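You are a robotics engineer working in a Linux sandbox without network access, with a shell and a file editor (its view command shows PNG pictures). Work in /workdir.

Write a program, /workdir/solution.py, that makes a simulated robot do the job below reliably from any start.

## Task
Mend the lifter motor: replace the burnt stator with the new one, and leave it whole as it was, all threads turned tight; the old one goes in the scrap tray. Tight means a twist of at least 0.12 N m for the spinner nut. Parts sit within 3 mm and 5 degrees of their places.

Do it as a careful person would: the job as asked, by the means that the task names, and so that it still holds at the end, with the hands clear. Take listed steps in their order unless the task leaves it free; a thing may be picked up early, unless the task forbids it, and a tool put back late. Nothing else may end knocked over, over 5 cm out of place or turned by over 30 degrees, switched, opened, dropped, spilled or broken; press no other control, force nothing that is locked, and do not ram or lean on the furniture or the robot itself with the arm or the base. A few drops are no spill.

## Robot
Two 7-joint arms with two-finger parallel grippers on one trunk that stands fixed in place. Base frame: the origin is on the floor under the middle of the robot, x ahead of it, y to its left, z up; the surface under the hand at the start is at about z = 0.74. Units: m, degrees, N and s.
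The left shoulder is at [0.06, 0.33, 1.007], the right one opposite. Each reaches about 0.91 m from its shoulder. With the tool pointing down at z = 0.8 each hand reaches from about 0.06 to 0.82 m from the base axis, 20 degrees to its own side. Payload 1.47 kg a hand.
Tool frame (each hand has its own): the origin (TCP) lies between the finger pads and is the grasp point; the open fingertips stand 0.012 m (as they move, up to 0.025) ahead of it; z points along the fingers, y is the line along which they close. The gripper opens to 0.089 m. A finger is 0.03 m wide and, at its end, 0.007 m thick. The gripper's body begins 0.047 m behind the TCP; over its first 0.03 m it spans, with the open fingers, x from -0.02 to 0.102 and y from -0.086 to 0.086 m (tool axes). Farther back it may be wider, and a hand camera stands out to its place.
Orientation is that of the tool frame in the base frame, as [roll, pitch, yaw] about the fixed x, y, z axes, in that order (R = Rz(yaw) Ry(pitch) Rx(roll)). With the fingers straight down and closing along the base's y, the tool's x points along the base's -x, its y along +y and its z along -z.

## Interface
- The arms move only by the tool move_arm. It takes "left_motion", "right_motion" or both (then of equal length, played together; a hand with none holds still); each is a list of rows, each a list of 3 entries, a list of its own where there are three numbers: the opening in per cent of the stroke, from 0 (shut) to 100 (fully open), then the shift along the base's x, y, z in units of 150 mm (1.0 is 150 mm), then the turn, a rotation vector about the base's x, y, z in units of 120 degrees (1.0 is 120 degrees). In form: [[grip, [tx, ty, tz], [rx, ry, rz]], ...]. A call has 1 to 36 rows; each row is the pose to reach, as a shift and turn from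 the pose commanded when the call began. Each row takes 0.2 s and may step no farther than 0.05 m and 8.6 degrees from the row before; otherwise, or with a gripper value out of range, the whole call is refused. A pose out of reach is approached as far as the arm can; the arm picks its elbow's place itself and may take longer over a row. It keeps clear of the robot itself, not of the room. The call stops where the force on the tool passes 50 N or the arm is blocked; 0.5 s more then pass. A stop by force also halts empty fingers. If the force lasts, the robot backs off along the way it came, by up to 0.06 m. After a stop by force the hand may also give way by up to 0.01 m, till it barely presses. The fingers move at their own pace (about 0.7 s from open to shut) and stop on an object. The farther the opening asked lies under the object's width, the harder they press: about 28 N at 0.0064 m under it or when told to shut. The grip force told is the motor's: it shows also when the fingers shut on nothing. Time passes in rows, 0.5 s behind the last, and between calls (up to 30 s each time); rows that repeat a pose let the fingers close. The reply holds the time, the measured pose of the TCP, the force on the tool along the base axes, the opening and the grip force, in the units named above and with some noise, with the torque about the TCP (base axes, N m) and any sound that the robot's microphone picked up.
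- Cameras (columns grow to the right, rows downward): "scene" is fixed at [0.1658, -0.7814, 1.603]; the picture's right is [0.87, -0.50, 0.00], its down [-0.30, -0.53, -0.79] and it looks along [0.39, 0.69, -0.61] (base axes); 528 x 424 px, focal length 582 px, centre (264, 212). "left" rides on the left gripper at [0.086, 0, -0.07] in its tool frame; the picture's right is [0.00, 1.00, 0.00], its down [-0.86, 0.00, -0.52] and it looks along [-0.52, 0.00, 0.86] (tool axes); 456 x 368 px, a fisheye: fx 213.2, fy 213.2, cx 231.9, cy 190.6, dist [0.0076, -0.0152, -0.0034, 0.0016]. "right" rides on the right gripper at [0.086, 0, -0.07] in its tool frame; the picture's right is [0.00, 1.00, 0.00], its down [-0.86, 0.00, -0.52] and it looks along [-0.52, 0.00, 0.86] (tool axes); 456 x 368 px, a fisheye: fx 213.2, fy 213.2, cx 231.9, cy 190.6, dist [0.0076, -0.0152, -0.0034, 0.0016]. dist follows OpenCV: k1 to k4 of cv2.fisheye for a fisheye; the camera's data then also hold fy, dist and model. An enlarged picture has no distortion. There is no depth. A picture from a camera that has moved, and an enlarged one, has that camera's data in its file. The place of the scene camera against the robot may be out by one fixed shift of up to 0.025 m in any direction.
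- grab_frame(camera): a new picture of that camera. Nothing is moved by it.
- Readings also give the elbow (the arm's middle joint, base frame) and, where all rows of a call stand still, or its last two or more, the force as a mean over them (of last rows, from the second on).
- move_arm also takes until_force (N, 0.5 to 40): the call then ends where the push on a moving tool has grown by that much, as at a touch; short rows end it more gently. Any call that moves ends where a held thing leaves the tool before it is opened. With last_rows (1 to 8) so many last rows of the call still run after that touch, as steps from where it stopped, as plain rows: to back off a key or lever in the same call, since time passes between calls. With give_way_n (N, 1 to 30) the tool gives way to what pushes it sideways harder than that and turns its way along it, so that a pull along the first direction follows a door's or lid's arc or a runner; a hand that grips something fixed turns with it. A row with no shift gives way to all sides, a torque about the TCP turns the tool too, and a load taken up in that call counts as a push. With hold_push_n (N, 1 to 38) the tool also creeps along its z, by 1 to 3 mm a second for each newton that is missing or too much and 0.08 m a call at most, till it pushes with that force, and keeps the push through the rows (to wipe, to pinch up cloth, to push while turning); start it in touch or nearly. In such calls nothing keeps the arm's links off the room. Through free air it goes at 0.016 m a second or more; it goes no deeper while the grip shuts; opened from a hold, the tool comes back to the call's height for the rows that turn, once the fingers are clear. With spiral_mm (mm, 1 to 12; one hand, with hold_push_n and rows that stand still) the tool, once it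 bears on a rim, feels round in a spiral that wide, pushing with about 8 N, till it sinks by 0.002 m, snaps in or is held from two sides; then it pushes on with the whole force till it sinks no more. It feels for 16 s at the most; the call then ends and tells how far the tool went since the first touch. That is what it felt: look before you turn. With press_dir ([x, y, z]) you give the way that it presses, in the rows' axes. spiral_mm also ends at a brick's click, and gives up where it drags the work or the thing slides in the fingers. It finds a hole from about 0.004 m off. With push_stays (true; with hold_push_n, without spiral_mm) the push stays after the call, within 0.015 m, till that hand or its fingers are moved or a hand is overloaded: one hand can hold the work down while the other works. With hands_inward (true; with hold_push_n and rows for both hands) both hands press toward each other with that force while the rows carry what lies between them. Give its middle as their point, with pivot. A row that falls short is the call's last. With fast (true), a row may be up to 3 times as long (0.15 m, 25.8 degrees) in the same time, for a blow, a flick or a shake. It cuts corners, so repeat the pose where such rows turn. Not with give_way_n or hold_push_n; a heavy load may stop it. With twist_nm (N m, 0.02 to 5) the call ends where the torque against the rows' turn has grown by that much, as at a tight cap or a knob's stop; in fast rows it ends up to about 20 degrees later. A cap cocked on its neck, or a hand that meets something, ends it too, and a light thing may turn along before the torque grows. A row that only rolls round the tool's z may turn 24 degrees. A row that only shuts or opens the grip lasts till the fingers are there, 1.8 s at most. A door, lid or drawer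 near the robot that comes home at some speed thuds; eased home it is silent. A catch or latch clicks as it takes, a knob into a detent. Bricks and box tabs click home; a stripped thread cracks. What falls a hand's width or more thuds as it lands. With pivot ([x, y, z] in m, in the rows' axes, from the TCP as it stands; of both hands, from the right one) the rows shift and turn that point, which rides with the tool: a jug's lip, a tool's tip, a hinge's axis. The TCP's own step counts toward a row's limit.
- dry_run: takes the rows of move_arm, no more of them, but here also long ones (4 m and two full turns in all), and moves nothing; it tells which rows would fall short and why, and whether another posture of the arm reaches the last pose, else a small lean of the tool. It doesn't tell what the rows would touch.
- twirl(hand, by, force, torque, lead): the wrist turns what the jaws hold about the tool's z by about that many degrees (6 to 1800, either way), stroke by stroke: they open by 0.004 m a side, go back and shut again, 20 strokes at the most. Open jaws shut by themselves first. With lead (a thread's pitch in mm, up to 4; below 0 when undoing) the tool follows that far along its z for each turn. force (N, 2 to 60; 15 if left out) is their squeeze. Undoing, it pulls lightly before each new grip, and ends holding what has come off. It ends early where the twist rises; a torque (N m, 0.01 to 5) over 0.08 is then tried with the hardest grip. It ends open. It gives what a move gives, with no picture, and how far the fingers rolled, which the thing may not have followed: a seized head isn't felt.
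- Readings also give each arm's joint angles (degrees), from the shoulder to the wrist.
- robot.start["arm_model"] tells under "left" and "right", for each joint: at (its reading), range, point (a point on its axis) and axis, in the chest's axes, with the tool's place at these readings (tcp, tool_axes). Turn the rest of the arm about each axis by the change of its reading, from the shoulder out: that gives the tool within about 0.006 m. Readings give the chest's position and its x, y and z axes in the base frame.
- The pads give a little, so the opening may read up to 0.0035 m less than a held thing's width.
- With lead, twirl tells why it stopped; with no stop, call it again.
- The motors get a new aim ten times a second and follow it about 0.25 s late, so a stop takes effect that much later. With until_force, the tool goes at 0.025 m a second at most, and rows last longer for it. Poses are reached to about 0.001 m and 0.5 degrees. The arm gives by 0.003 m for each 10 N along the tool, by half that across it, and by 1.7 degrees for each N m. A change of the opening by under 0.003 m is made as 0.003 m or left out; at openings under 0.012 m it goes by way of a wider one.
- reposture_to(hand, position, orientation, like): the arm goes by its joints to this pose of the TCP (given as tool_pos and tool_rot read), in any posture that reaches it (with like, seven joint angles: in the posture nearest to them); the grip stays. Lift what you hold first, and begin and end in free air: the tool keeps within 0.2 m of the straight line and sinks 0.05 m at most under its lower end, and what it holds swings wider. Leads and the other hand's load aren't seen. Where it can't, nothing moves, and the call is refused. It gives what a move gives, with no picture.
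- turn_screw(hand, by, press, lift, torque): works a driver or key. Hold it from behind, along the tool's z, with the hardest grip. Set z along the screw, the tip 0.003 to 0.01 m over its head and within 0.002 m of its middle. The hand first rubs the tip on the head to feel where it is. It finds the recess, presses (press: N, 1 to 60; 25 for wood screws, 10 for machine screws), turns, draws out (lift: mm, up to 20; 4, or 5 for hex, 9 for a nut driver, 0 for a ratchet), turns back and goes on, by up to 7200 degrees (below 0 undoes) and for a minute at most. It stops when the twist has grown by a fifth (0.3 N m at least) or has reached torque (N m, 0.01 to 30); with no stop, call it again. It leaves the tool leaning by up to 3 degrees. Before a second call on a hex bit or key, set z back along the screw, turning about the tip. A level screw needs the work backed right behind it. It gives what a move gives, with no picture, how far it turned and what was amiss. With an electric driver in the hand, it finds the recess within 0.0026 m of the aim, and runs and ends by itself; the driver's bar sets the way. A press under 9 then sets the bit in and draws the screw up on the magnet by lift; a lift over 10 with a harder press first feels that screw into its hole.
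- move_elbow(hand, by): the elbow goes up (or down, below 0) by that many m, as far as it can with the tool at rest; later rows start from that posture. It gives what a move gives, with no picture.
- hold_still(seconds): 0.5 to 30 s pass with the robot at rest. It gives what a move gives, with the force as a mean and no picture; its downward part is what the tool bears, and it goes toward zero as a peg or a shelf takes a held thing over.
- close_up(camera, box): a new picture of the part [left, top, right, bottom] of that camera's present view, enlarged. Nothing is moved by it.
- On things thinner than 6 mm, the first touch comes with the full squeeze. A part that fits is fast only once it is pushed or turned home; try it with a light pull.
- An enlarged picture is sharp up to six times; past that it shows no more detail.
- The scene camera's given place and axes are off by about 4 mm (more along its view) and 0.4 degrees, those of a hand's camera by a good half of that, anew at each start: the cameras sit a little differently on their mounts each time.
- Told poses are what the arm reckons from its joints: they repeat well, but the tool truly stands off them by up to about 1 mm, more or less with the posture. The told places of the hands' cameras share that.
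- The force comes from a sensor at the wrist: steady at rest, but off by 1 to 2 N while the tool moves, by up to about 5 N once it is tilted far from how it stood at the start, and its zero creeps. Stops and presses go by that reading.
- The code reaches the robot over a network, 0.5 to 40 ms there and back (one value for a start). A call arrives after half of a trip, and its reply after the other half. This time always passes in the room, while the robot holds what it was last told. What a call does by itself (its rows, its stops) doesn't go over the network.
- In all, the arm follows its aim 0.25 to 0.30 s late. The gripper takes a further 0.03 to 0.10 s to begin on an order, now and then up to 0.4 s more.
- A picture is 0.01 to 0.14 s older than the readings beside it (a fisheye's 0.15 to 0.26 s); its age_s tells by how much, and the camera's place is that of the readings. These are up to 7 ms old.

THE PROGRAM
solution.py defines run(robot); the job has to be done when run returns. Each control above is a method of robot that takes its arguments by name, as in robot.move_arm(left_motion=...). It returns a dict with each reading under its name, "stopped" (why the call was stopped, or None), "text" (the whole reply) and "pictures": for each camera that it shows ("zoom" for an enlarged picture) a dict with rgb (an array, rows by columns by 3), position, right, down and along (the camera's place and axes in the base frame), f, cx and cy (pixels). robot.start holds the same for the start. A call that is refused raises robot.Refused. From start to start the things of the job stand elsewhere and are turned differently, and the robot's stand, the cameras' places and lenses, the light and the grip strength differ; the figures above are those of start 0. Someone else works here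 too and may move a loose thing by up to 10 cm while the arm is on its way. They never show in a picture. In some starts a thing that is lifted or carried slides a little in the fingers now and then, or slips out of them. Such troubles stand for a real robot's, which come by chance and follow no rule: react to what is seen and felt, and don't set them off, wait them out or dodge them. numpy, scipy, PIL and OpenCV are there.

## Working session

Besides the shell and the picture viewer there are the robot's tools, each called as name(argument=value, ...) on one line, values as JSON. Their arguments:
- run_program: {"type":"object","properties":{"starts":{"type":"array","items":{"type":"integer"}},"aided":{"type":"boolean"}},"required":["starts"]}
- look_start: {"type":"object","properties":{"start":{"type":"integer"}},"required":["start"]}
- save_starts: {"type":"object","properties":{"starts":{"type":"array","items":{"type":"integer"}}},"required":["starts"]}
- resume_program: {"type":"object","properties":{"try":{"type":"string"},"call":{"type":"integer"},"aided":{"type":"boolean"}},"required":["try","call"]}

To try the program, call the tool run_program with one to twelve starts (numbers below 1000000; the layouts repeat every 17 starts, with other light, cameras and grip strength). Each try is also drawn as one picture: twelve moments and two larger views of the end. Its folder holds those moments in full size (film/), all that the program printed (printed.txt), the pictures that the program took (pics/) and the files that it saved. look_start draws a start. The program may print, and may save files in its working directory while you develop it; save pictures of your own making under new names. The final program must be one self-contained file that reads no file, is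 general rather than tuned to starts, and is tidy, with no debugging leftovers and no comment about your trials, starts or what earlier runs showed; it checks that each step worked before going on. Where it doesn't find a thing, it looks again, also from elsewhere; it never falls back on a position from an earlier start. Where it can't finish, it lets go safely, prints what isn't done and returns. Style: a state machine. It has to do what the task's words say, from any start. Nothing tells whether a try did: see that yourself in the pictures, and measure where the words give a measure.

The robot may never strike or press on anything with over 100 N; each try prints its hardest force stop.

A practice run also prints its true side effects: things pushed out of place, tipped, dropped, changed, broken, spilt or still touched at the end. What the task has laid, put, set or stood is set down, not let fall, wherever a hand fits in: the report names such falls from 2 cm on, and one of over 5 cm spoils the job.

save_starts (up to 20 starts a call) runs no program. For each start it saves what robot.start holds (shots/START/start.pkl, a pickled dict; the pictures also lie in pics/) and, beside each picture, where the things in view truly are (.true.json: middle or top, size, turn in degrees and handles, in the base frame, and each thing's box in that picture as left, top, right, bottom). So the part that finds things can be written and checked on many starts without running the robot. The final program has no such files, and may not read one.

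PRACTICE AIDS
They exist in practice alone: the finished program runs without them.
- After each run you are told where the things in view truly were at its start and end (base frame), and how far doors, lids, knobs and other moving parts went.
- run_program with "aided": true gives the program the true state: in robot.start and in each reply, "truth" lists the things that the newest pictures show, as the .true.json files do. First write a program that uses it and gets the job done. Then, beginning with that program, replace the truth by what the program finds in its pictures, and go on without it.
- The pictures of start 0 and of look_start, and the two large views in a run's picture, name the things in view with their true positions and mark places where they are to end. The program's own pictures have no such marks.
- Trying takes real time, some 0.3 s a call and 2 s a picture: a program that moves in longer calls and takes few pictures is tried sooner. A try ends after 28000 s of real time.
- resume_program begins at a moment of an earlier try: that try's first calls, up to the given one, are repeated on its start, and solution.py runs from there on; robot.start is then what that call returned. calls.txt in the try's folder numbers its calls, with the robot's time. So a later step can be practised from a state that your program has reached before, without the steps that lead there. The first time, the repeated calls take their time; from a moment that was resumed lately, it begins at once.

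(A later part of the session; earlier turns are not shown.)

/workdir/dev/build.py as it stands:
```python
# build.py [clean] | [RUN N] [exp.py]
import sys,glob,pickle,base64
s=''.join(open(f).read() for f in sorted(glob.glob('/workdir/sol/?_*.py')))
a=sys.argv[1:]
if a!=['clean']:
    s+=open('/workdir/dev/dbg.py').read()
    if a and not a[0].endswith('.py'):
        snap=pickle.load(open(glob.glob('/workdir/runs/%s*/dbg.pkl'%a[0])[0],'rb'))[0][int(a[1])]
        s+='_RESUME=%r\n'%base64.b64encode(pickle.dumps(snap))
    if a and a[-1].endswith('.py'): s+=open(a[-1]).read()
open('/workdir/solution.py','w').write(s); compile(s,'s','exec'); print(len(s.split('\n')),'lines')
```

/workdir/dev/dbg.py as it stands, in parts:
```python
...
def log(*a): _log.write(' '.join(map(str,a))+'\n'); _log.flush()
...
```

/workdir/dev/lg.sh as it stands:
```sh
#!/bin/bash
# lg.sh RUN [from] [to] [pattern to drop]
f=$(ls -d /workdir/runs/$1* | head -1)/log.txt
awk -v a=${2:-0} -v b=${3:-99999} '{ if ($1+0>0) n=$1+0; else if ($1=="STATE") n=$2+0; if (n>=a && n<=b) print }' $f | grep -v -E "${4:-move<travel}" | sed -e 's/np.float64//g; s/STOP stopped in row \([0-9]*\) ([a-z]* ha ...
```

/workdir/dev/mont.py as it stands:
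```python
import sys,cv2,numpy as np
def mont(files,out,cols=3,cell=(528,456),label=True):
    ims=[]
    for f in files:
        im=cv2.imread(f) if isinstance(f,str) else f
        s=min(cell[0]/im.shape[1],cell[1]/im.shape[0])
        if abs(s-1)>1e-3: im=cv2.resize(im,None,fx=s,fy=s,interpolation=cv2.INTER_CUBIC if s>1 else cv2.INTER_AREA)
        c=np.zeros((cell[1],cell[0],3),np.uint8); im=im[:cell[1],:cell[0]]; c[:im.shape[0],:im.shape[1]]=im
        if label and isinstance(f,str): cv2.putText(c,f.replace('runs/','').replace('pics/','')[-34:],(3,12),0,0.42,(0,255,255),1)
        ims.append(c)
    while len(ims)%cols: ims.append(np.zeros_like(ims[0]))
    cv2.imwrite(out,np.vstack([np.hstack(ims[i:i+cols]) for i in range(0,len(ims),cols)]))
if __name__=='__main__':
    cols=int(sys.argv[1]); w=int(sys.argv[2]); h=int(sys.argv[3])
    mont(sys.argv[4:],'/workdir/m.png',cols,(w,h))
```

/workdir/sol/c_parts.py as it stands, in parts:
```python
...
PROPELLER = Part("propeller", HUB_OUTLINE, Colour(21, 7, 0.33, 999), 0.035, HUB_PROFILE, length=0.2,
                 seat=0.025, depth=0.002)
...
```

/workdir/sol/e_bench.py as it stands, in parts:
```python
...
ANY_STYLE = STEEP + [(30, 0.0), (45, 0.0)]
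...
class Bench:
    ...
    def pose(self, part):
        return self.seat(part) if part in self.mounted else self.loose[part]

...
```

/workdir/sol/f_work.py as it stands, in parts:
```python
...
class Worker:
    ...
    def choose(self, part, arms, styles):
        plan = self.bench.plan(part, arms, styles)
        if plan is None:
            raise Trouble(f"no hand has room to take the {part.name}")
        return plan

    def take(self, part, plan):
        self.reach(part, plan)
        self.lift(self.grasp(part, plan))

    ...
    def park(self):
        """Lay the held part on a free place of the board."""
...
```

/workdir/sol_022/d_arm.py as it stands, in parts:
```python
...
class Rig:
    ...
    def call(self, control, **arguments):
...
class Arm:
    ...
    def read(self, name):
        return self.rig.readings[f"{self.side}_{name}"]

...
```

run_program(starts=[102,103,104,105,106,107,108,109,110,111], aided=true)

```text
start 102: the program ran to its end; ended at 785 s after 297 calls; force stops 0; side effects: none; picture: runs/025_start102/film.png
truly, at the start (base frame, m): new stator middle [0.596, -0.175, 0.761], turned 148.0 degrees; lifter propeller middle [0.64, 0.03, 0.808], turned -90.0 degrees; propeller washer middle [0.64, 0.03, 0.816], turned -90.0 degrees; motor bell middle [0.64, 0.03, 0.804], turned -90.0 degrees; spinner nut middle [0.64, 0.03, 0.832], turned -90.0 degrees; scrap tray top [0.704, -0.086, 0.758], turned 122.0 degrees; scrap tray middle [0.704, -0.086, 0.766], turned 122.0 degrees; motor repair board middle [0.64, 0.03, 0.755], turned -90.0 degrees; motor boom middle [0.64, 0.096, 0.774], turned -90.0 degrees
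truly, at the end (base frame, m): new stator middle [0.64, 0.03, 0.785], turned 180.0 degrees; lifter propeller middle [0.64, 0.031, 0.808], turned -89.0 degrees; propeller washer middle [0.64, 0.03, 0.816], turned -97.0 degrees; motor bell middle [0.64, 0.03, 0.804], turned -89.0 degrees; spinner nut middle [0.64, 0.03, 0.832], turned -75.0 degrees; burnt stator middle [0.705, -0.085, 0.765], turned -87.0 degrees; scrap tray top [0.704, -0.086, 0.758], turned 122.0 degrees; orange crew t-shirt middle [0.399, -0.55, 0.77], its own corners (two of the hem, then the upper outer ends) [[0.321, -0.529, 0.742], [0.387, -0.579, 0.745], [0.386, -0.636, 0.741], [0.343, -0.461, 0.741]], the middle of its top edge [0.497, -0.575, 0.749], 18% lying open; motor boom middle [0.64, 0.096, 0.774], turned -90.0 degrees; video plug middle [0.453, 0.658, 0.746], turned 90.0 degrees; scrap tray middle [0.704, -0.086, 0.766], turned 122.0 degrees; motor repair board middle [0.64, 0.03, 0.755], turned -90.0 degrees
The motor is mended, and the burnt stator lies in the scrap tray.

start 103: the program ran to its end; ended at 756 s after 278 calls; force stops 0; side effects: none; picture: runs/025_start103/film.png
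truly, at the start (base frame, m): new stator middle [0.708, 0.103, 0.761], turned 44.0 degrees; lifter propeller middle [0.74, 0.18, 0.808], turned -90.0 degrees; propeller washer middle [0.74, 0.18, 0.816], turned -90.0 degrees; motor bell middle [0.74, 0.18, 0.804], turned -90.0 degrees; spinner nut middle [0.74, 0.18, 0.832], turned -90.0 degrees; scrap tray top [0.751, -0.054, 0.754], turned -57.0 degrees; motor boom middle [0.74, 0.246, 0.774], turned -90.0 degrees
truly, at the end (base frame, m): new stator middle [0.741, 0.181, 0.785], turned 119.0 degrees; lifter propeller middle [0.741, 0.181, 0.808], turned -91.0 degrees; propeller washer middle [0.74, 0.181, 0.816], turned -74.0 degrees; motor bell middle [0.74, 0.181, 0.804], turned -90.0 degrees; spinner nut middle [0.74, 0.181, 0.832], turned -25.0 degrees; burnt stator middle [0.752, -0.058, 0.76], turned -88.0 degrees; scrap tray top [0.751, -0.056, 0.754], turned -58.0 degrees; orange crew t-shirt middle [0.498, -0.4, 0.77], its own corners (two of the hem, then the upper outer ends) [[0.421, -0.379, 0.742], [0.487, -0.429, 0.745], [0.486, -0.486, 0.741], [0.443, -0.311, 0.741]], the middle of its top edge [0.597, -0.425, 0.749], 18% lying open; motor boom middle [0.74, 0.246, 0.774], turned -90.0 degrees; motor repair board middle [0.74, 0.18, 0.755], turned -90.0 degrees
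The motor is mended, and the burnt stator lies in the scrap tray.

start 104: the program ran to its end; ended at 770 s after 286 calls; force stops 0; side effects: none; picture: runs/025_start104/film.png
truly, at the start (base frame, m): new stator middle [0.689, -0.028, 0.761], turned -99.0 degrees; lifter propeller middle [0.69, 0.08, 0.808], turned -90.0 degrees; propeller washer middle [0.69, 0.08, 0.816], turned -90.0 degrees; motor bell middle [0.69, 0.08, 0.804], turned -90.0 degrees; spinner nut middle [0.69, 0.08, 0.832], turned -90.0 degrees; scrap tray top [0.784, 0.0, 0.758], turned -147.0 degrees; motor boom middle [0.69, 0.145, 0.774], turned -90.0 degrees; motor repair board middle [0.69, 0.08, 0.755], turned -90.0 degrees; scrap tray middle [0.784, 0.0, 0.766], turned -147.0 degrees; orange crew t-shirt middle [0.448, -0.5, 0.77], its own corners (two of the hem, then the upper outer ends) [[0.371, -0.479, 0.742], [0.437, -0.529, 0.745], [0.436, -0.586, 0.741], [0.393, -0.411, 0.741]], the middle of its top edge [0.547, -0.525, 0.749], 18% lying open
truly, at the end (base frame, m): new stator middle [0.69, 0.08, 0.785], turned -91.0 degrees; lifter propeller middle [0.69, 0.08, 0.808], turned -88.0 degrees; propeller washer middle [0.69, 0.08, 0.816], turned -83.0 degrees; motor bell middle [0.69, 0.08, 0.804], turned -91.0 degrees; spinner nut middle [0.69, 0.08, 0.832], turned -31.0 degrees; burnt stator middle [0.785, -0.001, 0.765], turned -117.0 degrees; scrap tray top [0.784, 0.0, 0.758], turned -147.0 degrees; orange crew t-shirt middle [0.448, -0.5, 0.77], its own corners (two of the hem, then the upper outer ends) [[0.371, -0.479, 0.742], [0.437, -0.529, 0.745], [0.436, -0.586, 0.741], [0.393, -0.411, 0.741]], the middle of its top edge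 [0.547, -0.525, 0.749], 18% lying open; motor boom middle [0.69, 0.146, 0.774], turned -90.0 degrees; motor repair board middle [0.69, 0.08, 0.755], turned -90.0 degrees; video plug middle [0.504, 0.708, 0.746], turned 90.0 degrees
The motor is mended, and the burnt stator lies in the scrap tray.

start 105: the program ran to its end; ended at 816 s after 282 calls; force stops 0; side effects: none; picture: runs/025_start105/film.png
truly, at the start (base frame, m): new stator middle [0.682, -0.035, 0.761], turned -144.0 degrees; lifter propeller middle [0.69, 0.08, 0.808], turned -90.0 degrees; propeller washer middle [0.69, 0.08, 0.816], turned -90.0 degrees; motor bell middle [0.69, 0.08, 0.804], turned -90.0 degrees; spinner nut middle [0.69, 0.08, 0.832], turned -90.0 degrees; scrap tray top [0.773, -0.114, 0.758], turned 12.0 degrees; motor boom middle [0.69, 0.145, 0.774], turned -90.0 degrees; motor repair board middle [0.69, 0.08, 0.755], turned -90.0 degrees; scrap tray middle [0.773, -0.114, 0.766], turned 12.0 degrees
truly, at the end (base frame, m): new stator middle [0.69, 0.08, 0.785], turned -151.0 degrees; lifter propeller middle [0.69, 0.08, 0.808], turned -89.0 degrees; propeller washer middle [0.691, 0.08, 0.816], turned -82.0 degrees; motor bell middle [0.69, 0.08, 0.804], turned -89.0 degrees; spinner nut middle [0.69, 0.08, 0.832], turned -167.0 degrees; burnt stator middle [0.774, -0.114, 0.765], turned -33.0 degrees; scrap tray top [0.773, -0.114, 0.758], turned 12.0 degrees; orange crew t-shirt middle [0.448, -0.5, 0.77], its own corners (two of the hem, then the upper outer ends) [[0.371, -0.479, 0.742], [0.437, -0.529, 0.745], [0.436, -0.586, 0.741], [0.393, -0.411, 0.741]], the middle of its top edge [0.547, -0.525, 0.749], 18% lying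 open; motor boom middle [0.69, 0.145, 0.774], turned -90.0 degrees; motor repair board middle [0.69, 0.08, 0.755], turned -90.0 degrees; video plug middle [0.504, 0.708, 0.746], turned 90.0 degrees
Setback while trying to fit the spinner nut: the left arm fell short of its goal.
The motor is mended, and the burnt stator lies in the scrap tray.

start 106: the program ran to its end; ended at 775 s after 282 calls; force stops 0; side effects: none; picture: runs/025_start106/film.png
truly, at the start (base frame, m): new stator middle [0.72, -0.189, 0.756], turned 40.0 degrees; lifter propeller middle [0.64, 0.03, 0.808], turned -90.0 degrees; propeller washer middle [0.64, 0.03, 0.816], turned -90.0 degrees; motor bell middle [0.64, 0.03, 0.804], turned -90.0 degrees; spinner nut middle [0.64, 0.03, 0.832], turned -90.0 degrees; scrap tray top [0.735, -0.081, 0.758], turned -5.0 degrees; motor boom middle [0.64, 0.096, 0.774], turned -90.0 degrees; motor repair board middle [0.64, 0.03, 0.755], turned -90.0 degrees; scrap tray middle [0.735, -0.081, 0.766], turned -5.0 degrees
truly, at the end (base frame, m): new stator middle [0.641, 0.03, 0.785], turned 150.0 degrees; lifter propeller middle [0.641, 0.03, 0.808], turned -90.0 degrees; propeller washer middle [0.641, 0.03, 0.816], turned -98.0 degrees; motor bell middle [0.64, 0.03, 0.804], turned -89.0 degrees; spinner nut middle [0.64, 0.03, 0.832], turned -142.0 degrees; burnt stator middle [0.736, -0.08, 0.765], turned -35.0 degrees; scrap tray top [0.735, -0.081, 0.758], turned -5.0 degrees; orange crew t-shirt middle [0.399, -0.55, 0.77], its own corners (two of the hem, then the upper outer ends) [[0.321, -0.529, 0.742], [0.387, -0.579, 0.745], [0.386, -0.636, 0.741], [0.343, -0.461, 0.741]], the middle of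 its top edge [0.497, -0.575, 0.749], 18% lying open; motor boom middle [0.64, 0.096, 0.774], turned -90.0 degrees; video plug middle [0.453, 0.658, 0.746], turned 90.0 degrees; motor repair board middle [0.64, 0.03, 0.755], turned -90.0 degrees; scrap tray middle [0.735, -0.081, 0.766], turned -5.0 degrees
The motor is mended, and the burnt stator lies in the scrap tray.

start 107: the program ran to its end; ended at 798 s after 299 calls; force stops 0; side effects: none; picture: runs/025_start107/film.png
truly, at the start (base frame, m): new stator middle [0.776, 0.071, 0.761], turned 101.0 degrees; lifter propeller middle [0.69, 0.08, 0.808], turned -90.0 degrees; propeller washer middle [0.69, 0.08, 0.816], turned -90.0 degrees; motor bell middle [0.69, 0.08, 0.804], turned -90.0 degrees; spinner nut middle [0.69, 0.08, 0.832], turned -90.0 degrees; scrap tray top [0.727, -0.155, 0.753], turned -16.0 degrees; scrap tray middle [0.727, -0.157, 0.761], turned -16.0 degrees; motor repair board middle [0.69, 0.08, 0.755], turned -90.0 degrees; motor boom middle [0.69, 0.145, 0.774], turned -90.0 degrees; orange crew t-shirt middle [0.448, -0.5, 0.77], its own corners (two of the hem, then the upper outer ends) [[0.371, -0.479, 0.742], [0.437, -0.529, 0.745], [0.436, -0.586, 0.741], [0.393, -0.411, 0.741]], the middle of its top edge [0.547, -0.525, 0.749], 18% lying open
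truly, at the end (base frame, m): lifter propeller middle [0.691, 0.08, 0.808], turned -90.0 degrees; propeller washer middle [0.691, 0.08, 0.816], turned -82.0 degrees; motor bell middle [0.69, 0.08, 0.804], turned -90.0 degrees; spinner nut middle [0.69, 0.08, 0.832], turned -10.0 degrees; burnt stator middle [0.728, -0.158, 0.76], turned -45.0 degrees; scrap tray top [0.727, -0.157, 0.753], turned -15.0 degrees; orange crew t-shirt middle [0.448, -0.5, 0.77], its own corners (two of the hem, then the upper outer ends) [[0.371, -0.479, 0.742], [0.437, -0.529, 0.745], [0.436, -0.586, 0.741], [0.393, -0.411, 0.741]], the middle of its top edge [0.547, -0.525, 0.749], 18% lying open; motor boom middle [0.69, 0.146, 0.774], turned -90.0 degrees; scrap tray middle [0.727, -0.159, 0.761], turned -15.0 degrees; motor repair board middle [0.691, 0.08, 0.755], turned -90.0 degrees; video plug middle [0.504, 0.708, 0.746], turned 90.0 degrees
The motor is mended, and the burnt stator lies in the scrap tray.

start 108: the program ran to its end; ended at 804 s after 311 calls; force stops 0; side effects: none; picture: runs/025_start108/film.png
truly, at the start (base frame, m): new stator middle [0.723, 0.141, 0.761], turned 149.0 degrees; lifter propeller middle [0.64, 0.13, 0.808], turned -90.0 degrees; motor bell middle [0.64, 0.13, 0.804], turned -90.0 degrees; spinner nut middle [0.64, 0.13, 0.832], turned -90.0 degrees; scrap tray top [0.67, -0.109, 0.753], turned 133.0 degrees; scrap tray middle [0.67, -0.11, 0.761], turned 133.0 degrees; motor boom middle [0.64, 0.196, 0.774], turned -90.0 degrees; motor repair board middle [0.64, 0.13, 0.755], turned -90.0 degrees
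truly, at the end (base frame, m): new stator middle [0.64, 0.13, 0.785], turned 121.0 degrees; lifter propeller middle [0.64, 0.13, 0.808], turned -89.0 degrees; propeller washer middle [0.64, 0.13, 0.816], turned -83.0 degrees; motor bell middle [0.64, 0.13, 0.804], turned -90.0 degrees; spinner nut middle [0.64, 0.13, 0.832], turned -109.0 degrees; burnt stator middle [0.67, -0.112, 0.76], turned -90.0 degrees; scrap tray top [0.67, -0.111, 0.753], turned 132.0 degrees; orange crew t-shirt middle [0.399, -0.45, 0.77], its own corners (two of the hem, then the upper outer ends) [[0.321, -0.429, 0.742], [0.387, -0.479, 0.745], [0.386, -0.536, 0.741], [0.343, -0.361, 0.741]], the middle of its top edge [0.497, -0.475, 0.749], 18% lying open; motor boom middle [0.64, 0.196, 0.774], turned -90.0 degrees; motor repair board middle [0.641, 0.13, 0.755], turned -90.0 degrees; scrap tray middle [0.67, -0.112, 0.761], turned 132.0 degrees
The motor is mended, and the burnt stator lies in the scrap tray.

start 109: the program ran to its end; ended at 803 s after 304 calls; force stops 0; side effects: none; picture: runs/025_start109/film.png
truly, at the start (base frame, m): new stator middle [0.745, -0.095, 0.761], turned -43.0 degrees; lifter propeller middle [0.69, 0.08, 0.808], turned -90.0 degrees; propeller washer middle [0.69, 0.08, 0.816], turned -90.0 degrees; motor bell middle [0.69, 0.08, 0.804], turned -90.0 degrees; spinner nut middle [0.69, 0.08, 0.832], turned -90.0 degrees; scrap tray top [0.784, 0.05, 0.758], turned 30.0 degrees; motor boom middle [0.69, 0.146, 0.774], turned -90.0 degrees; motor repair board middle [0.69, 0.08, 0.755], turned -90.0 degrees; orange crew t-shirt middle [0.449, -0.5, 0.77], its own corners (two of the hem, then the upper outer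 ends) [[0.371, -0.479, 0.742], [0.437, -0.529, 0.745], [0.436, -0.586, 0.741], [0.393, -0.411, 0.741]], the middle of its top edge [0.547, -0.525, 0.749], 18% lying open
truly, at the end (base frame, m): new stator middle [0.69, 0.08, 0.785], turned -30.0 degrees; lifter propeller middle [0.69, 0.08, 0.808], turned -90.0 degrees; propeller washer middle [0.69, 0.08, 0.816], turned -80.0 degrees; motor bell middle [0.69, 0.08, 0.804], turned -91.0 degrees; spinner nut middle [0.69, 0.08, 0.832], turned 28.0 degrees; burnt stator middle [0.785, 0.049, 0.765], turned -114.0 degrees; scrap tray top [0.784, 0.05, 0.758], turned 30.0 degrees; orange crew t-shirt middle [0.449, -0.5, 0.77], its own corners (two of the hem, then the upper outer ends) [[0.371, -0.479, 0.742], [0.437, -0.529, 0.745], [0.436, -0.586, 0.741], [0.393, -0.411, 0.741]], the middle of its top edge [0.547, -0.525, 0.749], 18% lying open; motor boom middle [0.69, 0.146, 0.774], turned -90.0 degrees; video plug middle [0.503, 0.708, 0.746], turned 90.0 degrees; motor repair board middle [0.69, 0.08, 0.755], turned -90.0 degrees
Setback while trying to fit the new stator: the right arm stopped in row 5 (right hand): the held thing left the tool; the commanded pose is now the measured one.
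The motor is mended, and the burnt stator lies in the scrap tray.

start 110: the program ran to its end; ended at 818 s after 324 calls; force stops 0; side effects: none; picture: runs/025_start110/film.png
truly, at the start (base frame, m): new stator middle [0.605, 0.034, 0.761], turned -66.0 degrees; lifter propeller middle [0.64, 0.18, 0.808], turned -90.0 degrees; propeller washer middle [0.64, 0.18, 0.816], turned -90.0 degrees; motor bell middle [0.64, 0.18, 0.804], turned -90.0 degrees; spinner nut middle [0.64, 0.18, 0.832], turned -90.0 degrees; scrap tray top [0.713, 0.096, 0.758], turned 170.0 degrees; scrap tray middle [0.713, 0.096, 0.766], turned 170.0 degrees; motor boom middle [0.64, 0.246, 0.774], turned -90.0 degrees; orange crew t-shirt middle [0.398, -0.4, 0.77], its own corners (two of the hem, then the upper outer ends) [[0.321, -0.379, 0.742], [0.387, -0.429, 0.745], [0.386, -0.486, 0.741], [0.343, -0.311, 0.741]], the middle of its top edge [0.497, -0.425, 0.749], 18% lying open; motor repair board middle [0.64, 0.18, 0.755], turned -90.0 degrees
truly, at the end (base frame, m): new stator middle [0.641, 0.181, 0.785], turned -1.0 degrees; lifter propeller middle [0.64, 0.181, 0.808], turned -88.0 degrees; propeller washer middle [0.64, 0.18, 0.816], turned -73.0 degrees; motor bell middle [0.64, 0.181, 0.804], turned -89.0 degrees; spinner nut middle [0.64, 0.181, 0.832], turned -69.0 degrees; burnt stator middle [0.714, 0.095, 0.765], turned -174.0 degrees; scrap tray top [0.713, 0.096, 0.758], turned 170.0 degrees; orange crew t-shirt middle [0.398, -0.4, 0.77], its own corners (two of the hem, then the upper outer ends) [[0.321, -0.379, 0.742], [0.387, -0.429, 0.745], [0.386, -0.486, 0.741], [0.343, -0.311, 0.741]], the middle of its top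 edge [0.497, -0.425, 0.749], 18% lying open; motor boom middle [0.64, 0.246, 0.774], turned -90.0 degrees; motor repair board middle [0.641, 0.18, 0.755], turned -90.0 degrees; scrap tray middle [0.713, 0.096, 0.766], turned 170.0 degrees
The motor is mended, and the burnt stator lies in the scrap tray.

start 111: the program ran to its end; ended at 1149 s after 605 calls; force stops 0; side effects: none; picture: runs/025_start111/film.png
truly, at the start (base frame, m): new stator middle [0.689, -0.152, 0.747], turned 95.0 degrees; lifter propeller middle [0.64, 0.08, 0.808], turned -90.0 degrees; propeller washer middle [0.64, 0.08, 0.816], turned -90.0 degrees; motor bell middle [0.64, 0.08, 0.804], turned -90.0 degrees; spinner nut middle [0.64, 0.08, 0.832], turned -90.0 degrees; scrap tray top [0.728, 0.124, 0.758], turned 179.0 degrees; motor boom middle [0.64, 0.146, 0.774], turned -90.0 degrees; motor repair board middle [0.64, 0.08, 0.755], turned -90.0 degrees; scrap tray middle [0.728, 0.124, 0.766], turned 179.0 degrees; orange crew t-shirt middle [0.399, -0.5, 0.77], its own corners (two of the hem, then the upper outer ends) [[0.321, -0.479, 0.742], [0.387, -0.529, 0.745], [0.386, -0.586, 0.741], [0.343, -0.411, 0.741]], the middle of its top edge [0.497, -0.525, 0.749], 18% lying open
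truly, at the end (base frame, m): new stator middle [0.689, -0.152, 0.747], turned 95.0 degrees; lifter propeller middle [0.626, -0.004, 0.759], turned 16.0 degrees; propeller washer middle [0.561, 0.201, 0.757], turned -75.0 degrees; motor bell middle [0.591, -0.089, 0.777], turned -105.0 degrees; spinner nut middle [0.561, 0.011, 0.766], turned -19.0 degrees; burnt stator middle [0.728, 0.123, 0.765], turned -166.0 degrees; scrap tray top [0.728, 0.124, 0.758], turned 179.0 degrees; orange crew t-shirt middle [0.399, -0.5, 0.77], its own corners (two of the hem, then the upper outer ends) [[0.321, -0.479, 0.742], [0.387, -0.529, 0.745], [0.386, -0.586, 0.741], [0.343, -0.411, 0.741]], the middle of its top edge [0.497, -0.525, 0.749], 18% lying open; motor boom middle [0.64, 0.146, 0.774], turned -90.0 degrees; motor repair board middle [0.64, 0.08, 0.755], turned -90.0 degrees; scrap tray middle [0.728, 0.124, 0.766], turned 179.0 degrees; video plug middle [0.453, 0.708, 0.746], turned 90.0 degrees
Setback while trying to lift off the propeller: the left arm fell short of its goal.
Setback while trying to stand the new stator up: the new stator is no longer where it was.
Setback while trying to stand the new stator up: the new stator is no longer where it was.
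Setback while trying to stand the new stator up: the new stator is no longer where it was.
Setback while trying to stand the new stator up: the new stator is no longer where it was.
Setback while trying to stand the new stator up: the new stator is no longer where it was.
Setback while trying to stand the new stator up: the new stator is no longer where it was.
Setback while trying to stand the new stator up: the new stator is no longer where it was.
Setback while trying to stand the new stator up: the new stator is no longer where it was.
Not done: could not stand the new stator up, nor do what follows.
```

```bash
cd /workdir && grep -E "new stator|RIGHTING|STATE" runs/025_start111/log.txt | cut -c1-190 | head -50; echo; grep -B6 -A2 "fell short" runs/025_start111/log.txt runs/025_start105/log.txt | cut -d/ -f3- | cut -c1-230
```

```text
STATE 0 SURVEY bell t 0.0
  26 FIT sight new stator 0.51 [ 0.6801 -0.1503  0.7601] tilt 92.1 yaw 33.6 moved [-6.2 -6.2  6.2] err [-2.   0.5 12.8] true tilt 0 yaw 95.0
  29 FIT sight new stator 0.35 [0.4961 0.2845 0.7611] tilt 83.9 yaw 119.6 moved [  6.2 -21.    7.2] err [-185.9  436.6   14.8] true tilt 0 yaw 95.0
  31 FIT sight new stator 0.59 [0.6346 0.1666 0.7622] tilt 92.2 yaw 85.4 moved [-20.1  22.2   8.3] err [-47.5 319.7  14.9] true tilt 0 yaw 95.0
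  34 FIT sight new stator 0.35 [ 0.6538 -0.0142  0.7599] tilt 88.3 yaw 91.9 moved [ 1.5 17.   6. ] err [-42.1 138.7  13.1] true tilt 0 yaw 95.0
  39 FIT sight new stator 0.53 [ 0.6421 -0.0023  0.7613] tilt 88.6 yaw 88.1 moved [-11.3 -12.4   7.4] err [-53.8 148.8  14.4] true tilt 0 yaw 95.0
  42 FIT sight new stator 0.42 [ 0.3765 -0.0276  0.7609] tilt 90.7 yaw 143.2 moved [13.7 11.4  7. ] err [-319.5  124.6   13.8] true tilt 0 yaw 95.0
  45 FIT sight new stator 0.47 [0.6203 0.0768 0.7604] tilt 89.7 yaw 145.9 moved [-14.7  12.9   6.5] err [-61.8 229.9  13.5] true tilt 0 yaw 95.0
  49 FIT sight new stator 0.43 [0.4401 0.4395 0.7617] tilt 89.9 yaw 140.8 moved [-4.3 15.7  7.9] err [-241.9  591.6   14.8] true tilt 0 yaw 95.0
  53 FIT sight new stator 0.42 [0.2266 0.0276 0.7602] tilt 91.3 yaw 86.6 moved [11.1 10.6  6.3] err [-469.3  178.8   13.1] true tilt 0 yaw 95.0
STATE 59 UNSCREW spinner nut t 93.0
  92 FIT sight new stator 0.57 [ 0.6797 -0.1503  0.7596] tilt 91.5 yaw 179.8 moved [-6.5 -5.2  5.6] err [-2.4  0.5 12.4] true tilt 0 yaw 95.0
  95 FIT sight new stator 0.37 [0.5162 0.3029 0.7609] tilt 85.9 yaw 147.4 moved [15.7 -3.8  6.9] err [-172.8  447.9   14.4] true tilt 0 yaw 95.0
  97 FIT sight new stator 0.57 [0.6344 0.1674 0.7625] tilt 92.5 yaw 90.0 moved [-20.3  20.    8.4] err [-47.7 320.6  15.2] true tilt 0 yaw 95.0
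  102 FIT sight new stator 0.47 [ 0.3776 -0.0272  0.7615] tilt 87.5 yaw -170.8 moved [ 2.  10.2  7.5] err [-318.4  124.9   14.8] true tilt 0 yaw 95.0
  105 FIT sight new stator 0.53 [0.6618 0.0343 0.7612] tilt 91.0 yaw 89.6 moved [ 8.  22.2  7.1] err [-34.  187.5  14. ] true tilt 0 yaw 95.0
  107 FIT sight new stator 0.49 [0.6359 0.0789 0.7607] tilt 98.9 yaw 134.4 moved [ 0.8 15.   6.7] err [-59.9 229.7  12.7] true tilt 0 yaw 95.0
  111 FIT sight new stator 0.53 [0.466  0.4474 0.7611] tilt 94.6 yaw 166.0 moved [19.9 19.6  7. ] err [-230.   599.5   13.5] true tilt 0 yaw 95.0
  113 FIT sight new stator 0.58 [0.6593 0.0284 0.7614] tilt 88.7 yaw 145.8 moved [ -4.6 -14.9   7.3] err [-36.6 181.6  14.5] true tilt 0 yaw 95.0
STATE 117 LIFT_OFF washer t 333.2
  136 FIT sight new stator 0.57 [ 0.682  -0.1482  0.7581] tilt 89.6 yaw -177.6 moved [-4.3 -2.9  4.1] err [-0.8  0.6 11.2] true tilt 0 yaw 95.0
  138 FIT sight new stator 0.47 [ 0.6443 -0.0003  0.7619] tilt 92.4 yaw 88.3 moved [-9.4 17.3  7.9] err [-51.6 150.3  14.6] true tilt 0 yaw 95.0
  141 FIT sight new stator 0.57 [0.6335 0.164  0.7618] tilt 88.2 yaw 80.8 moved [-18.7  23.3   7.7] err [-48.6 317.1  15. ] true tilt 0 yaw 95.0
  143 FIT sight new stator 0.33 [0.5602 0.2091 0.7593] tilt 94.2 yaw 91.4 moved [-2.4 10.1  5.3] err [-122.7  357.8   11.8] true tilt 0 yaw 95.0
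  148 FIT sight new stator 0.42 [ 0.3772 -0.0273  0.7611] tilt 89.4 yaw 172.4 moved [ 7.4 10.6  7. ] err [-318.8  125.    14.2] true tilt 0 yaw 95.0
  151 FIT sight new stator 0.53 [0.6416 0.0015 0.7614] tilt 87.5 yaw 87.7 moved [-12.8  -9.    7.3] err [-54.3 152.6  14.7] true tilt 0 yaw 95.0
  153 FIT sight new stator 0.42 [0.6214 0.0774 0.759 ] tilt 91.4 yaw 149.1 moved [-12.9  13.4   4.9] err [-60.7 230.6  11.8] true tilt 0 yaw 95.0
STATE 159 LIFT_OFF propeller t 404.3
  183 FIT sight new stator 0.55 [ 0.6844 -0.158   0.7608] tilt 87.9 yaw -179.7 moved [ -2.7 -13.5   6.8] err [-0.1 -0.6 14. ] true tilt 0 yaw 95.0
  186 FIT sight new stator 0.57 [ 0.6436 -0.0055  0.7616] tilt 94.3 yaw 3.1 moved [-11.  -11.4   7.5] err [-49.1 152.4  14. ] true tilt 0 yaw 95.0
  188 FIT sight new stator 0.59 [0.7016 0.0229 0.7619] tilt 90.1 yaw 18.3 moved [-6.1  5.3  7.9] err [ 15.5 168.5  14.9] true tilt 0 yaw 95.0
  193 FIT sight new stator 0.42 [ 0.3531 -0.0338  0.7614] tilt 90.3 yaw 12.8 moved [-25.3   2.9   7.4] err [-328.9  117.9   14.3] true tilt 0 yaw 95.0
  195 FIT sight new stator 0.56 [ 0.5507 -0.0307  0.7615] tilt 90.7 yaw 18.3 moved [ 3.2 -2.2  7.5] err [-141.2  127.7   14.5] true tilt 0 yaw 95.0
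  198 FIT sight new stator 0.37 [0.6413 0.0577 0.7617] tilt 99.1 yaw 169.0 moved [ 0.3 -7.5  7.7] err [-47.7 216.6  13.6] true tilt 0 yaw 95.0
  204 FIT sight new stator 0.35 [0.5602 0.2095 0.7598] tilt 94.1 yaw 47.0 moved [-0.5  9.1  5.8] err [-122.6  358.2   12.3] true tilt 0 yaw 95.0
STATE 214 PULL_OFF bell t 486.5
  246 FIT sight new stator 0.48 [ 0.6858 -0.1597  0.7599] tilt 88.0 yaw -179.5 moved [ -0.6 -13.8   6.9] err [ 1.2 -2.3 13.2] true tilt 0 yaw 95.0
  249 FIT sight new stator 0.61 [0.6485 0.0121 0.7597] tilt 87.6 yaw 10.4 moved [-23.    3.4   6.7] err [-38.2 157.5  13. ] true tilt 0 yaw 95.0
  252 FIT sight new stator 0.63 [ 0.5522 -0.03    0.7611] tilt 92.2 yaw 25.4 moved [14.1 -2.5  8.1] err [-139.6  128.4   13.8] true tilt 0 yaw 95.0
  256 FIT sight new stator 0.53 [ 0.3947 -0.0579  0.7599] tilt 79.9 yaw 164.6 moved [14.7 -9.2  6.9] err [-287.4   94.1   14.1] true tilt 0 yaw 95.0
  258 FIT sight new stator 0.62 [ 0.5523 -0.0296  0.7608] tilt 90.4 yaw 22.1 moved [ 4.1 -0.3  7.8] err [-139.5  128.8   13.8] true tilt 0 yaw 95.0
  261 FIT sight new stator 0.53 [0.6493 0.0865 0.7664] tilt 90.6 yaw 179.4 moved [ 7.5 19.3 13.4] err [-45.8 235.   19.3] true tilt 0 yaw 95.0
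  265 FIT sight new stator 0.49 [0.6409 0.0068 0.7624] tilt 87.6 yaw 32.1 moved [-9.2 -8.4  9.4] err [-47.7 151.8  15.7] true tilt 0 yaw 95.0
STATE 269 SCRAP burnt stator t 594.7
 state 284 REVIEW new stator t 624.8
  288 SEAT new stator False not 0.15 rise -0.3 yaw 0.0 true [0.74, 0.754]
  293 FIT sight new stator 0.47 [ 0.6927 -0.1474  0.7604] tilt 86.3 yaw 37.3 moved [ 5.8 -2.3  6.9] err [ 1.1 -1.9 13.9] true tilt 0 yaw 95.0
  296 FIT sight new stator 0.33 [0.5108 0.303  0.7606] tilt 85.7 yaw 42.0 moved [17.3 -4.4  7. ] err [-178.2  448.    14.1] true tilt 0 yaw 95.0
  298 FIT sight new stator 0.42 [0.5605 0.2091 0.7588] tilt 94.7 yaw 92.2 moved [-1.5  9.4  5.3] err [-122.3  357.9   11.2] true tilt 0 yaw 95.0
  303 FIT sight new stator 0.54 [ 0.3935 -0.0491  0.7607] tilt 78.1 yaw 136.9 moved [20.8  0.7  7.1] err [-288.6  102.9   15.1] true tilt 0 yaw 95.0

log.txt-  164 feel<reach<take L 20 [0.641, 0.0801, 0.83] [-179.8, 0.2, -90.4] J7 -33.3 F [-0.29, -0.11, -0.28] g 0.0283 {'until_force': 4}  
log.txt-  165 grip<grasp<take L 4 [0.6409, 0.08, 0.83] [-179.8, 0.2, -90.4] J7 -33.3 F [-0.67, -0.17, -0.25] g 0.0179   
log.txt-  166 feel<lift<take L 6 [0.6411, 0.0803, 0.8377] [-179.8, 0.2, -90.4] J7 -33.4 F [-0.55, -0.22, -0.47] g 0.0179 {'until_force': 8}  
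log.txt-  167 move<lift<take L 8 [0.6406, 0.0801, 0.8693] [-179.8, 0.2, -90.4] J7 -33.9 F [-0.38, -0.17, -0.57] g 0.0179   
log.txt-  168 move<travel<set_down L 15 [0.6405, -0.0042, 0.8698] [-179.7, 0.3, -13.5] J7 43.0 F [-0.3, 0.0, -0.3] g 0.0179   
log.txt-  169 move<travel<set_down L 5 [0.6406, -0.005, 0.8697] [-180.0, -0.3, -12.5] J7 44.5 F [-0.3, 0.0, -0.6] g 0.0179   
log.txt:PRINT Setback while trying to lift off the propeller: the left arm fell short of its goal.
log.txt-  170 move<recover<_run_code L 4 [0.6407, -0.005, 0.8696] [-180.0, -0.3, -12.5] J7 44.5 F [-0.32, -0.1, -0.52] g 0.0179   
log.txt-  171 move<travel<set_down L 5 [0.6407, -0.005, 0.8695] [-180.0, -0.3, -11.0] J7 46.0 F [-0.5, 0.0, -0.7] g 0.0179   
--
log.txt-  248 move<slide_on<fit L 4 [0.6935, 0.0775, 0.8586] [179.7, 7.5, -30.0] J7 -6.3 F [-0.18, 0.25, -0.2] g 0.0197   
log.txt-  249 feel<slide_on<fit L 17 [0.6942, 0.0779, 0.8533] [179.8, 7.2, -29.9] J7 -6.1 F [-0.3, 0.9, 0.6] g 0.0197 {'until_force': 7} STOP stopped in row 10 (left hand): the force on the tool changed 
log.txt-  250 twirl<fit<_run_code L 0 [0.6967, 0.0777, 0.8548] [178.7, -6.7, 158.3] J7 -175.4 F [0.06, -0.53, -0.15] g 0.03 {'by': 720, 'force': 30, 'lead': 1.0}  ['fingers rolled: 455.0', 'strokes: 9']
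log.txt-  251 grip<release<fit L 4 [0.6967, 0.0777, 0.8547] [178.7, -6.7, 158.3] J7 -175.4 F [0.06, -0.21, -0.15] g 0.03   
log.txt-  252 move<fit<_run_code L 4 [0.6956, 0.0796, 0.8739] [178.7, -6.6, 158.3] J7 -175.9 F [-0.1, -0.4, 0.0] g 0.03   
log.txt-  253 move<fit<_run_code L 4 [0.6954, 0.0796, 0.8778] [178.7, -6.8, 158.9] J7 -176.2 F [-0.3, -0.1, -0.2] g 0.03   
log.txt:PRINT Setback while trying to fit the spinner nut: the left arm fell short of its goal.
log.txt-  254 move<recover<_run_code L 4 [0.6936, 0.0794, 0.8946] [178.7, -6.3, 158.4] J7 -176.4 F [-0.04, 0.01, 0.07] g 0.03   
log.txt- state 254 REVIEW spinner nut t 650.6
```

```bash
cd /workdir && python dev/mont.py 4 380 380 runs/025_start111/fit_026.jpg runs/025_start111/fit_092.jpg runs/025_start111/fit_293.jpg runs/025_start111/fit_258.jpg; W=230 dev/lg.sh 025_start105 238 258 XXX; grep -E "slip|left the tool" -B3 -A14 runs/025_start109/log.txt | cut -c1-200 | sed -n 1,40p
```

```text
 238 feel<lower<reach L 18 [0.6093, 0.0074, 0.8117] [-179.9, 0.1, -29.5] J7 5.3 F [0.37, 0.09, -0.13] g 0.0295 {'uf': 6} 
 239 FIT sight spinner nut 0.90 [0.6102 0.0074 0.7545] tilt 0.5 yaw 105.6 moved [1.1 0.3 1. ] err [ 0.2 -0.7 1. ] tt 0 yaw -19.0
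 240 move<reach<take L 4 [0.6097, 0.0083, 0.8119] [-179.9, 0.1, -29.5] J7 5.2 F [0.45, 0.11, -0.17] g 0.0295 
 241 feel<reach<take L 16 [0.6095, 0.0075, 0.7814] [-179.9, 0.1, -29.5] J7 5.6 F [0.26, 0.07, -0.13] g 0.0295 {'uf': 4} 
 242 grip<grasp<take L 4 [0.6094, 0.0075, 0.7814] [-179.9, 0.1, -29.5] J7 5.6 F [0.28, 0.16, -0.03] g 0.0197 
 243 move<lift<take L 6 [0.6101, 0.0076, 0.8695] [-179.9, 0.1, -29.5] J7 4.8 F [0.11, 0.27, -0.1] g 0.0197 
 244 move<travel<stand_back L 5 [0.6534, 0.0542, 0.8692] [179.8, 0.2, -30.0] J7 -1.7 F [0.36, 0.36, -0.32] g 0.0197 
 245 FIT measure_motor bell 0.54 [0.6905 0.0791 0.7814] tilt 0.4 yaw 0.7 moved [-0.2 0.2 1. ] err [-0.4 -0.1 0.4] tt 0 yaw -89.0
 246 move<slide_on<fit L 5 [0.6901, 0.0792, 0.8705] [179.8, 0.1, -30.0] J7 -5.4 F [0.3, 0.41, -0.29] g 0.0197 
 247 FIT measure_hold spinner nut 0.73 [0.6904 0.0785 0.8424] tilt 7.5 yaw 105.0 moved [ 0.3 -0.5 -0.3] err [-2. 0.3 -1.2] tt 0 yaw -19.0
 HOLD spinner nut True 0.63/0.65/0.73* shift [0.5 0.3 0.3] turn 7.6 err [-2. 0.6 -1.3] tt 0
 248 move<slide_on<fit L 4 [0.6935, 0.0775, 0.8586] [179.7, 7.5, -30.0] J7 -6.3 F [-0.18, 0.25, -0.2] g 0.0197 
 249 feel<slide_on<fit L 17 [0.6942, 0.0779, 0.8533] [179.8, 7.2, -29.9] J7 -6.1 F [-0.3, 0.9, 0.6] g 0.0197 {'uf': 7} TOUCH10
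 250 twirl<fit<_run_code L 0 [0.6967, 0.0777, 0.8548] [178.7, -6.7, 158.3] J7 -175.4 F [0.06, -0.53, -0.15] g 0.03 {'by': 720, 'force': 30, 'lead': 1.0} ['fingers rolled: 455.0', 'strokes: 9']
 251 grip<release<fit L 4 [0.6967, 0.0777, 0.8547] [178.7, -6.7, 158.3] J7 -175.4 F [0.06, -0.21, -0.15] g 0.03 
 252 move<fit<_run_code L 4 [0.6956, 0.0796, 0.8739] [178.7, -6.6, 158.3] J7 -175.9 F [-0.1, -0.4, 0.0] g 0.03 
 253 move<fit<_run_code L 4 [0.6954, 0.0796, 0.8778] [178.7, -6.8, 158.9] J7 -176.2 F [-0.3, -0.1, -0.2] g 0.03 
PRINT Setback while trying to fit the spinner nut: the left arm fell short of its goal.
 254 move<recover<_run_code L 4 [0.6936, 0.0794, 0.8946] [178.7, -6.3, 158.4] J7 -176.4 F [-0.04, 0.01, 0.07] g 0.03 
 state 254 REVIEW spinner nut t 650.6
 255 move<travel<hover L 16 [0.6936, 0.0794, 0.8945] [178.7, -6.3, 158.4] J7 -176.4 F [0.1, 0.2, 0.0] g 0.0888 
 256 move<travel<hover L 16 [0.6278, 0.104, 0.9415] [179.3, -15.9, -108.0] J7 -90.8 F [0.15, 1.32, -0.03] g 0.0888 
 257 move<travel<hover L 15 [0.5687, 0.1274, 0.9845] [179.6, -25.0, -21.6] J7 -1.0 F [0.59, 0.83, 0.92] g 0.0888 
STATE 258 TIGHTEN spinner nut t 659.2
 PLAN spinner nut (2.6, 'left', 'head', -15, 'lean', 0, 'off', 0, 'turn', 0.0)
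  145 move<reach<take R 4 [0.7426, -0.0956, 0.8149] [179.9, -15.0, 17.9] J7 -11.9 F [-0.3, 0.18, 0.68] g 0.0449   
  146 feel<reach<take R 16 [0.7431, -0.0955, 0.7843] [179.9, -15.0, 17.9] J7 -12.3 F [-0.2, 0.38, 0.53] g 0.0449 {'until_force': 4}  
  147 grip<grasp<take R 4 [0.7431, -0.0954, 0.7845] [179.9, -15.0, 17.9] J7 -12.3 F [-0.3, 0.33, 0.53] g 0.0348   
  148 move<lift<take R 5 [0.7425, -0.0953, 0.8438] [179.9, -15.0, 17.9] J7 -10.8 F [-0.47, 0.14, 0.48] g 0.0  STOP stopped in row 5 (right hand): the held thing left the tool; the commanded pose is no
PRINT Setback while trying to fit the new stator: the right arm stopped in row 5 (right hand): the held thing left the tool; the commanded pose is now the measured one.
 state 148 REVIEW new stator t 426.1
  149 move<travel<travel R 14 [0.4803, -0.3602, 0.9998] [179.9, -15.0, 0.3] J7 11.6 F [-0.7, 0.0, 0.46] g 0.0   
  150 move<travel<hover L 10 [0.5686, 0.1282, 0.9841] [179.6, -25.0, -21.8] J7 -1.4 F [0.35, 0.33, 0.89] g 0.0889   
  152 move<travel<approach_motor L 8 [0.6904, 0.0792, 0.8751] [179.6, -0.4, -22.0] J7 3.0 F [0.45, 0.52, 0.66] g 0.0889   
  153 SEAT new stator False not 0.12 rise 0.4 yaw 0.6 true [0.754, 0.768]
  154 move<travel<hover L 8 [0.5684, 0.1286, 0.9844] [179.9, -25.3, -22.0] J7 -1.2 F [-0.45, 0.61, 1.22] g 0.0889   
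  156 move<travel<travel L 10 [0.48, 0.3598, 1.0003] [179.7, -15.2, -0.2] J7 -5.4 F [0.02, 0.66, 0.93] g 0.0889   
  157 move<travel<hover R 12 [0.6917, -0.1192, 0.854] [179.9, -25.0, 18.6] J7 -18.5 F [0.01, 0.42, 0.25] g 0.0889   
  158 FIT sight new stator 0.95 [ 0.7447 -0.0954  0.7525] tilt 0.6 yaw 45.0 moved [-0.9  5.5 -1.7] err [-0.2 -0.4 -1.5] true tilt 0 yaw -43.0
  159 BEVEL new stator 0.00 true tilt 0
  FOUND new stator [ 0.7447 -0.0955  0.754 ] tilt 0 0.89*/0.94/0.95 was None err [-0.3 -0.5 -0. ] tt 0
STATE 159 FIT new stator t 442.2
  PLAN new stator (10.6, 'right', 'head', 17, 'lean', 15, 'off', -6, 'turn', 60.0)
  160 move<travel<reach R 5 [0.7426, -0.096, 0.8437] [179.8, -15.1, 17.2] J7 -10.5 F [-0.09, 0.4, 0.17] g 0.0444   
```

View /workdir/m.png

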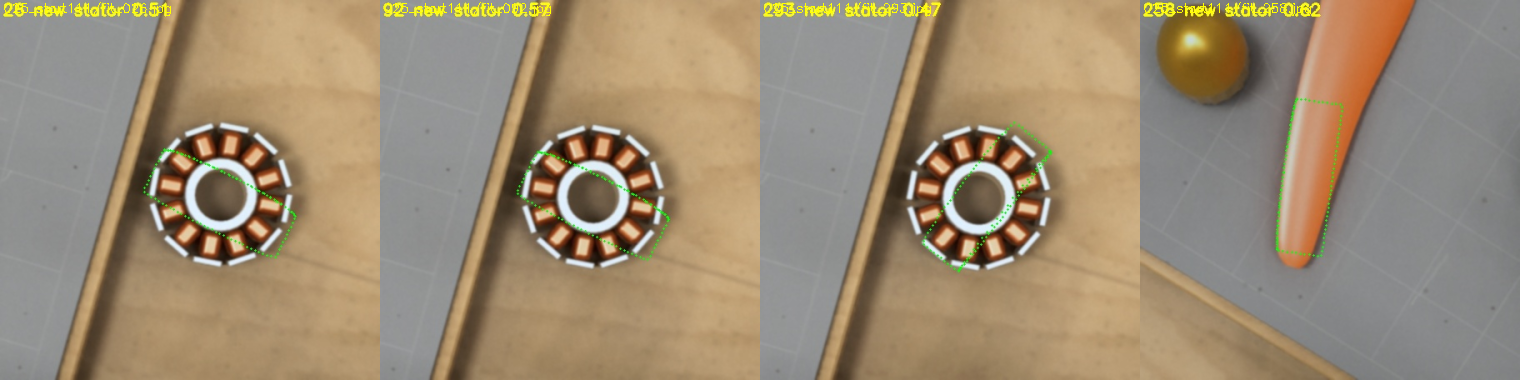

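```bash
cd /workdir && sed -n 166,174p runs/025_start111/calls.txt | cut -c1-300; W=250 dev/lg.sh 025_start111 159 180 XXX | grep -v FIT
```

```text
166 417.9 s move_arm
167 420.1 s move_arm
168 423.1 s move_arm
169 423.8 s move_arm
170 425.2 s move_arm
171 426.0 s move_arm
172 426.8 s move_arm
173 428.2 s move_arm
174 429.0 s move_arm
 159 move<travel<hover L 4 [0.3048, 0.3205, 0.8827] [179.5, -24.7, -1.2] J7 46.1 F [-0.3, -0.4, -0.1] g 0.0884 
STATE 159 LIFT_OFF propeller t 404.3
 PLAN propeller (28.9, 'left', 'head', 268, 'lean', 0, 'off', 0, 'turn', 0.0)
 160 move<travel<reach L 18 [0.6399, 0.0802, 0.8705] [-179.8, 0.2, -91.6] J7 -35.1 F [-0.05, -0.17, -0.32] g 0.0283 
 163 move<reach<take L 4 [0.6406, 0.0804, 0.8704] [-179.8, 0.2, -90.4] J7 -34.0 F [-0.36, -0.21, -0.22] g 0.0283 
 164 feel<reach<take L 20 [0.641, 0.0801, 0.83] [-179.8, 0.2, -90.4] J7 -33.3 F [-0.29, -0.11, -0.28] g 0.0283 {'uf': 4} 
 165 grip<grasp<take L 4 [0.6409, 0.08, 0.83] [-179.8, 0.2, -90.4] J7 -33.3 F [-0.67, -0.17, -0.25] g 0.0179 
 166 feel<lift<take L 6 [0.6411, 0.0803, 0.8377] [-179.8, 0.2, -90.4] J7 -33.4 F [-0.55, -0.22, -0.47] g 0.0179 {'uf': 8} 
 167 move<lift<take L 8 [0.6406, 0.0801, 0.8693] [-179.8, 0.2, -90.4] J7 -33.9 F [-0.38, -0.17, -0.57] g 0.0179 
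 168 move<travel<set_down L 15 [0.6405, -0.0042, 0.8698] [-179.7, 0.3, -13.5] J7 43.0 F [-0.3, 0.0, -0.3] g 0.0179 
 169 move<travel<set_down L 5 [0.6406, -0.005, 0.8697] [-180.0, -0.3, -12.5] J7 44.5 F [-0.3, 0.0, -0.6] g 0.0179 
PRINT Setback while trying to lift off the propeller: the left arm fell short of its goal.
 170 move<recover<_run_code L 4 [0.6407, -0.005, 0.8696] [-180.0, -0.3, -12.5] J7 44.5 F [-0.32, -0.1, -0.52] g 0.0179 
 171 move<travel<set_down L 5 [0.6407, -0.005, 0.8695] [-180.0, -0.3, -11.0] J7 46.0 F [-0.5, 0.0, -0.7] g 0.0179 
 172 move<travel<set_down L 5 [0.6407, -0.005, 0.8695] [180.0, -0.3, -9.9] J7 47.0 F [-0.3, -0.3, -0.5] g 0.0179 
 173 move<travel<set_down L 4 [0.6407, -0.0051, 0.8705] [180.0, -0.3, -10.0] J7 46.9 F [-0.27, -0.2, -0.47] g 0.0179 
 174 move<travel<set_down L 5 [0.6406, -0.0051, 0.8704] [180.0, -0.3, -9.0] J7 47.9 F [-0.1, -0.1, -0.5] g 0.0179 
 175 move<travel<set_down L 5 [0.6407, -0.0058, 0.8705] [-179.9, -0.3, -7.9] J7 48.9 F [-0.5, 0.0, -0.5] g 0.0179 
 176 move<travel<set_down L 5 [0.6409, -0.0057, 0.8706] [-180.0, -0.3, -7.4] J7 49.5 F [-0.3, -0.2, -0.4] g 0.0179 
 177 move<travel<set_down L 4 [0.641, -0.007, 0.8704] [-180.0, -0.3, -7.0] J7 50.0 F [-0.4, 0.1, -0.3] g 0.0179 
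 state 177 REVIEW bell t 431.3
 178 move<travel<hover L 9 [0.5203, 0.1319, 0.9844] [179.6, -24.9, -23.1] J7 49.9 F [-0.67, 0.06, -0.01] g 0.0888 
```

```bash
cd /workdir && cat > /tmp/e.py <<'E'
def _EXPERIMENT(j):
    a=j.arms[0]; R=j.rig.robot
    log('range',R.start['arm_model']['left']['range'])
    def show(t): log(t,a.read('joint angles'),a.read('elbow'),a.pose.pos)
    show('start')
    j.take(PROPELLER,j.choose(PROPELLER,j.arms,ANY_STYLE)); show('taken')
    try: j.park()
    except Trouble as e: log(e); log(j.rig.readings['text'])
    show('stuck')
    log(R.dry_run(left_motion=[[0,[0,-0.2,0],[0,0,0]]])['text'])
    log(R.dry_run(left_motion=[[0,[0,0,0],[0,0,0.06]]])['text'])
    r=j.rig.call('move_elbow',hand='left',by=0.2); log(r['text']); show('elbow')
    a.aim=a.pose
    try: j.park()
    except Trouble as e: log(e)
    show('end')
E
python dev/build.py 025_start111 159 /tmp/e.py
```

```text
1748 lines
```

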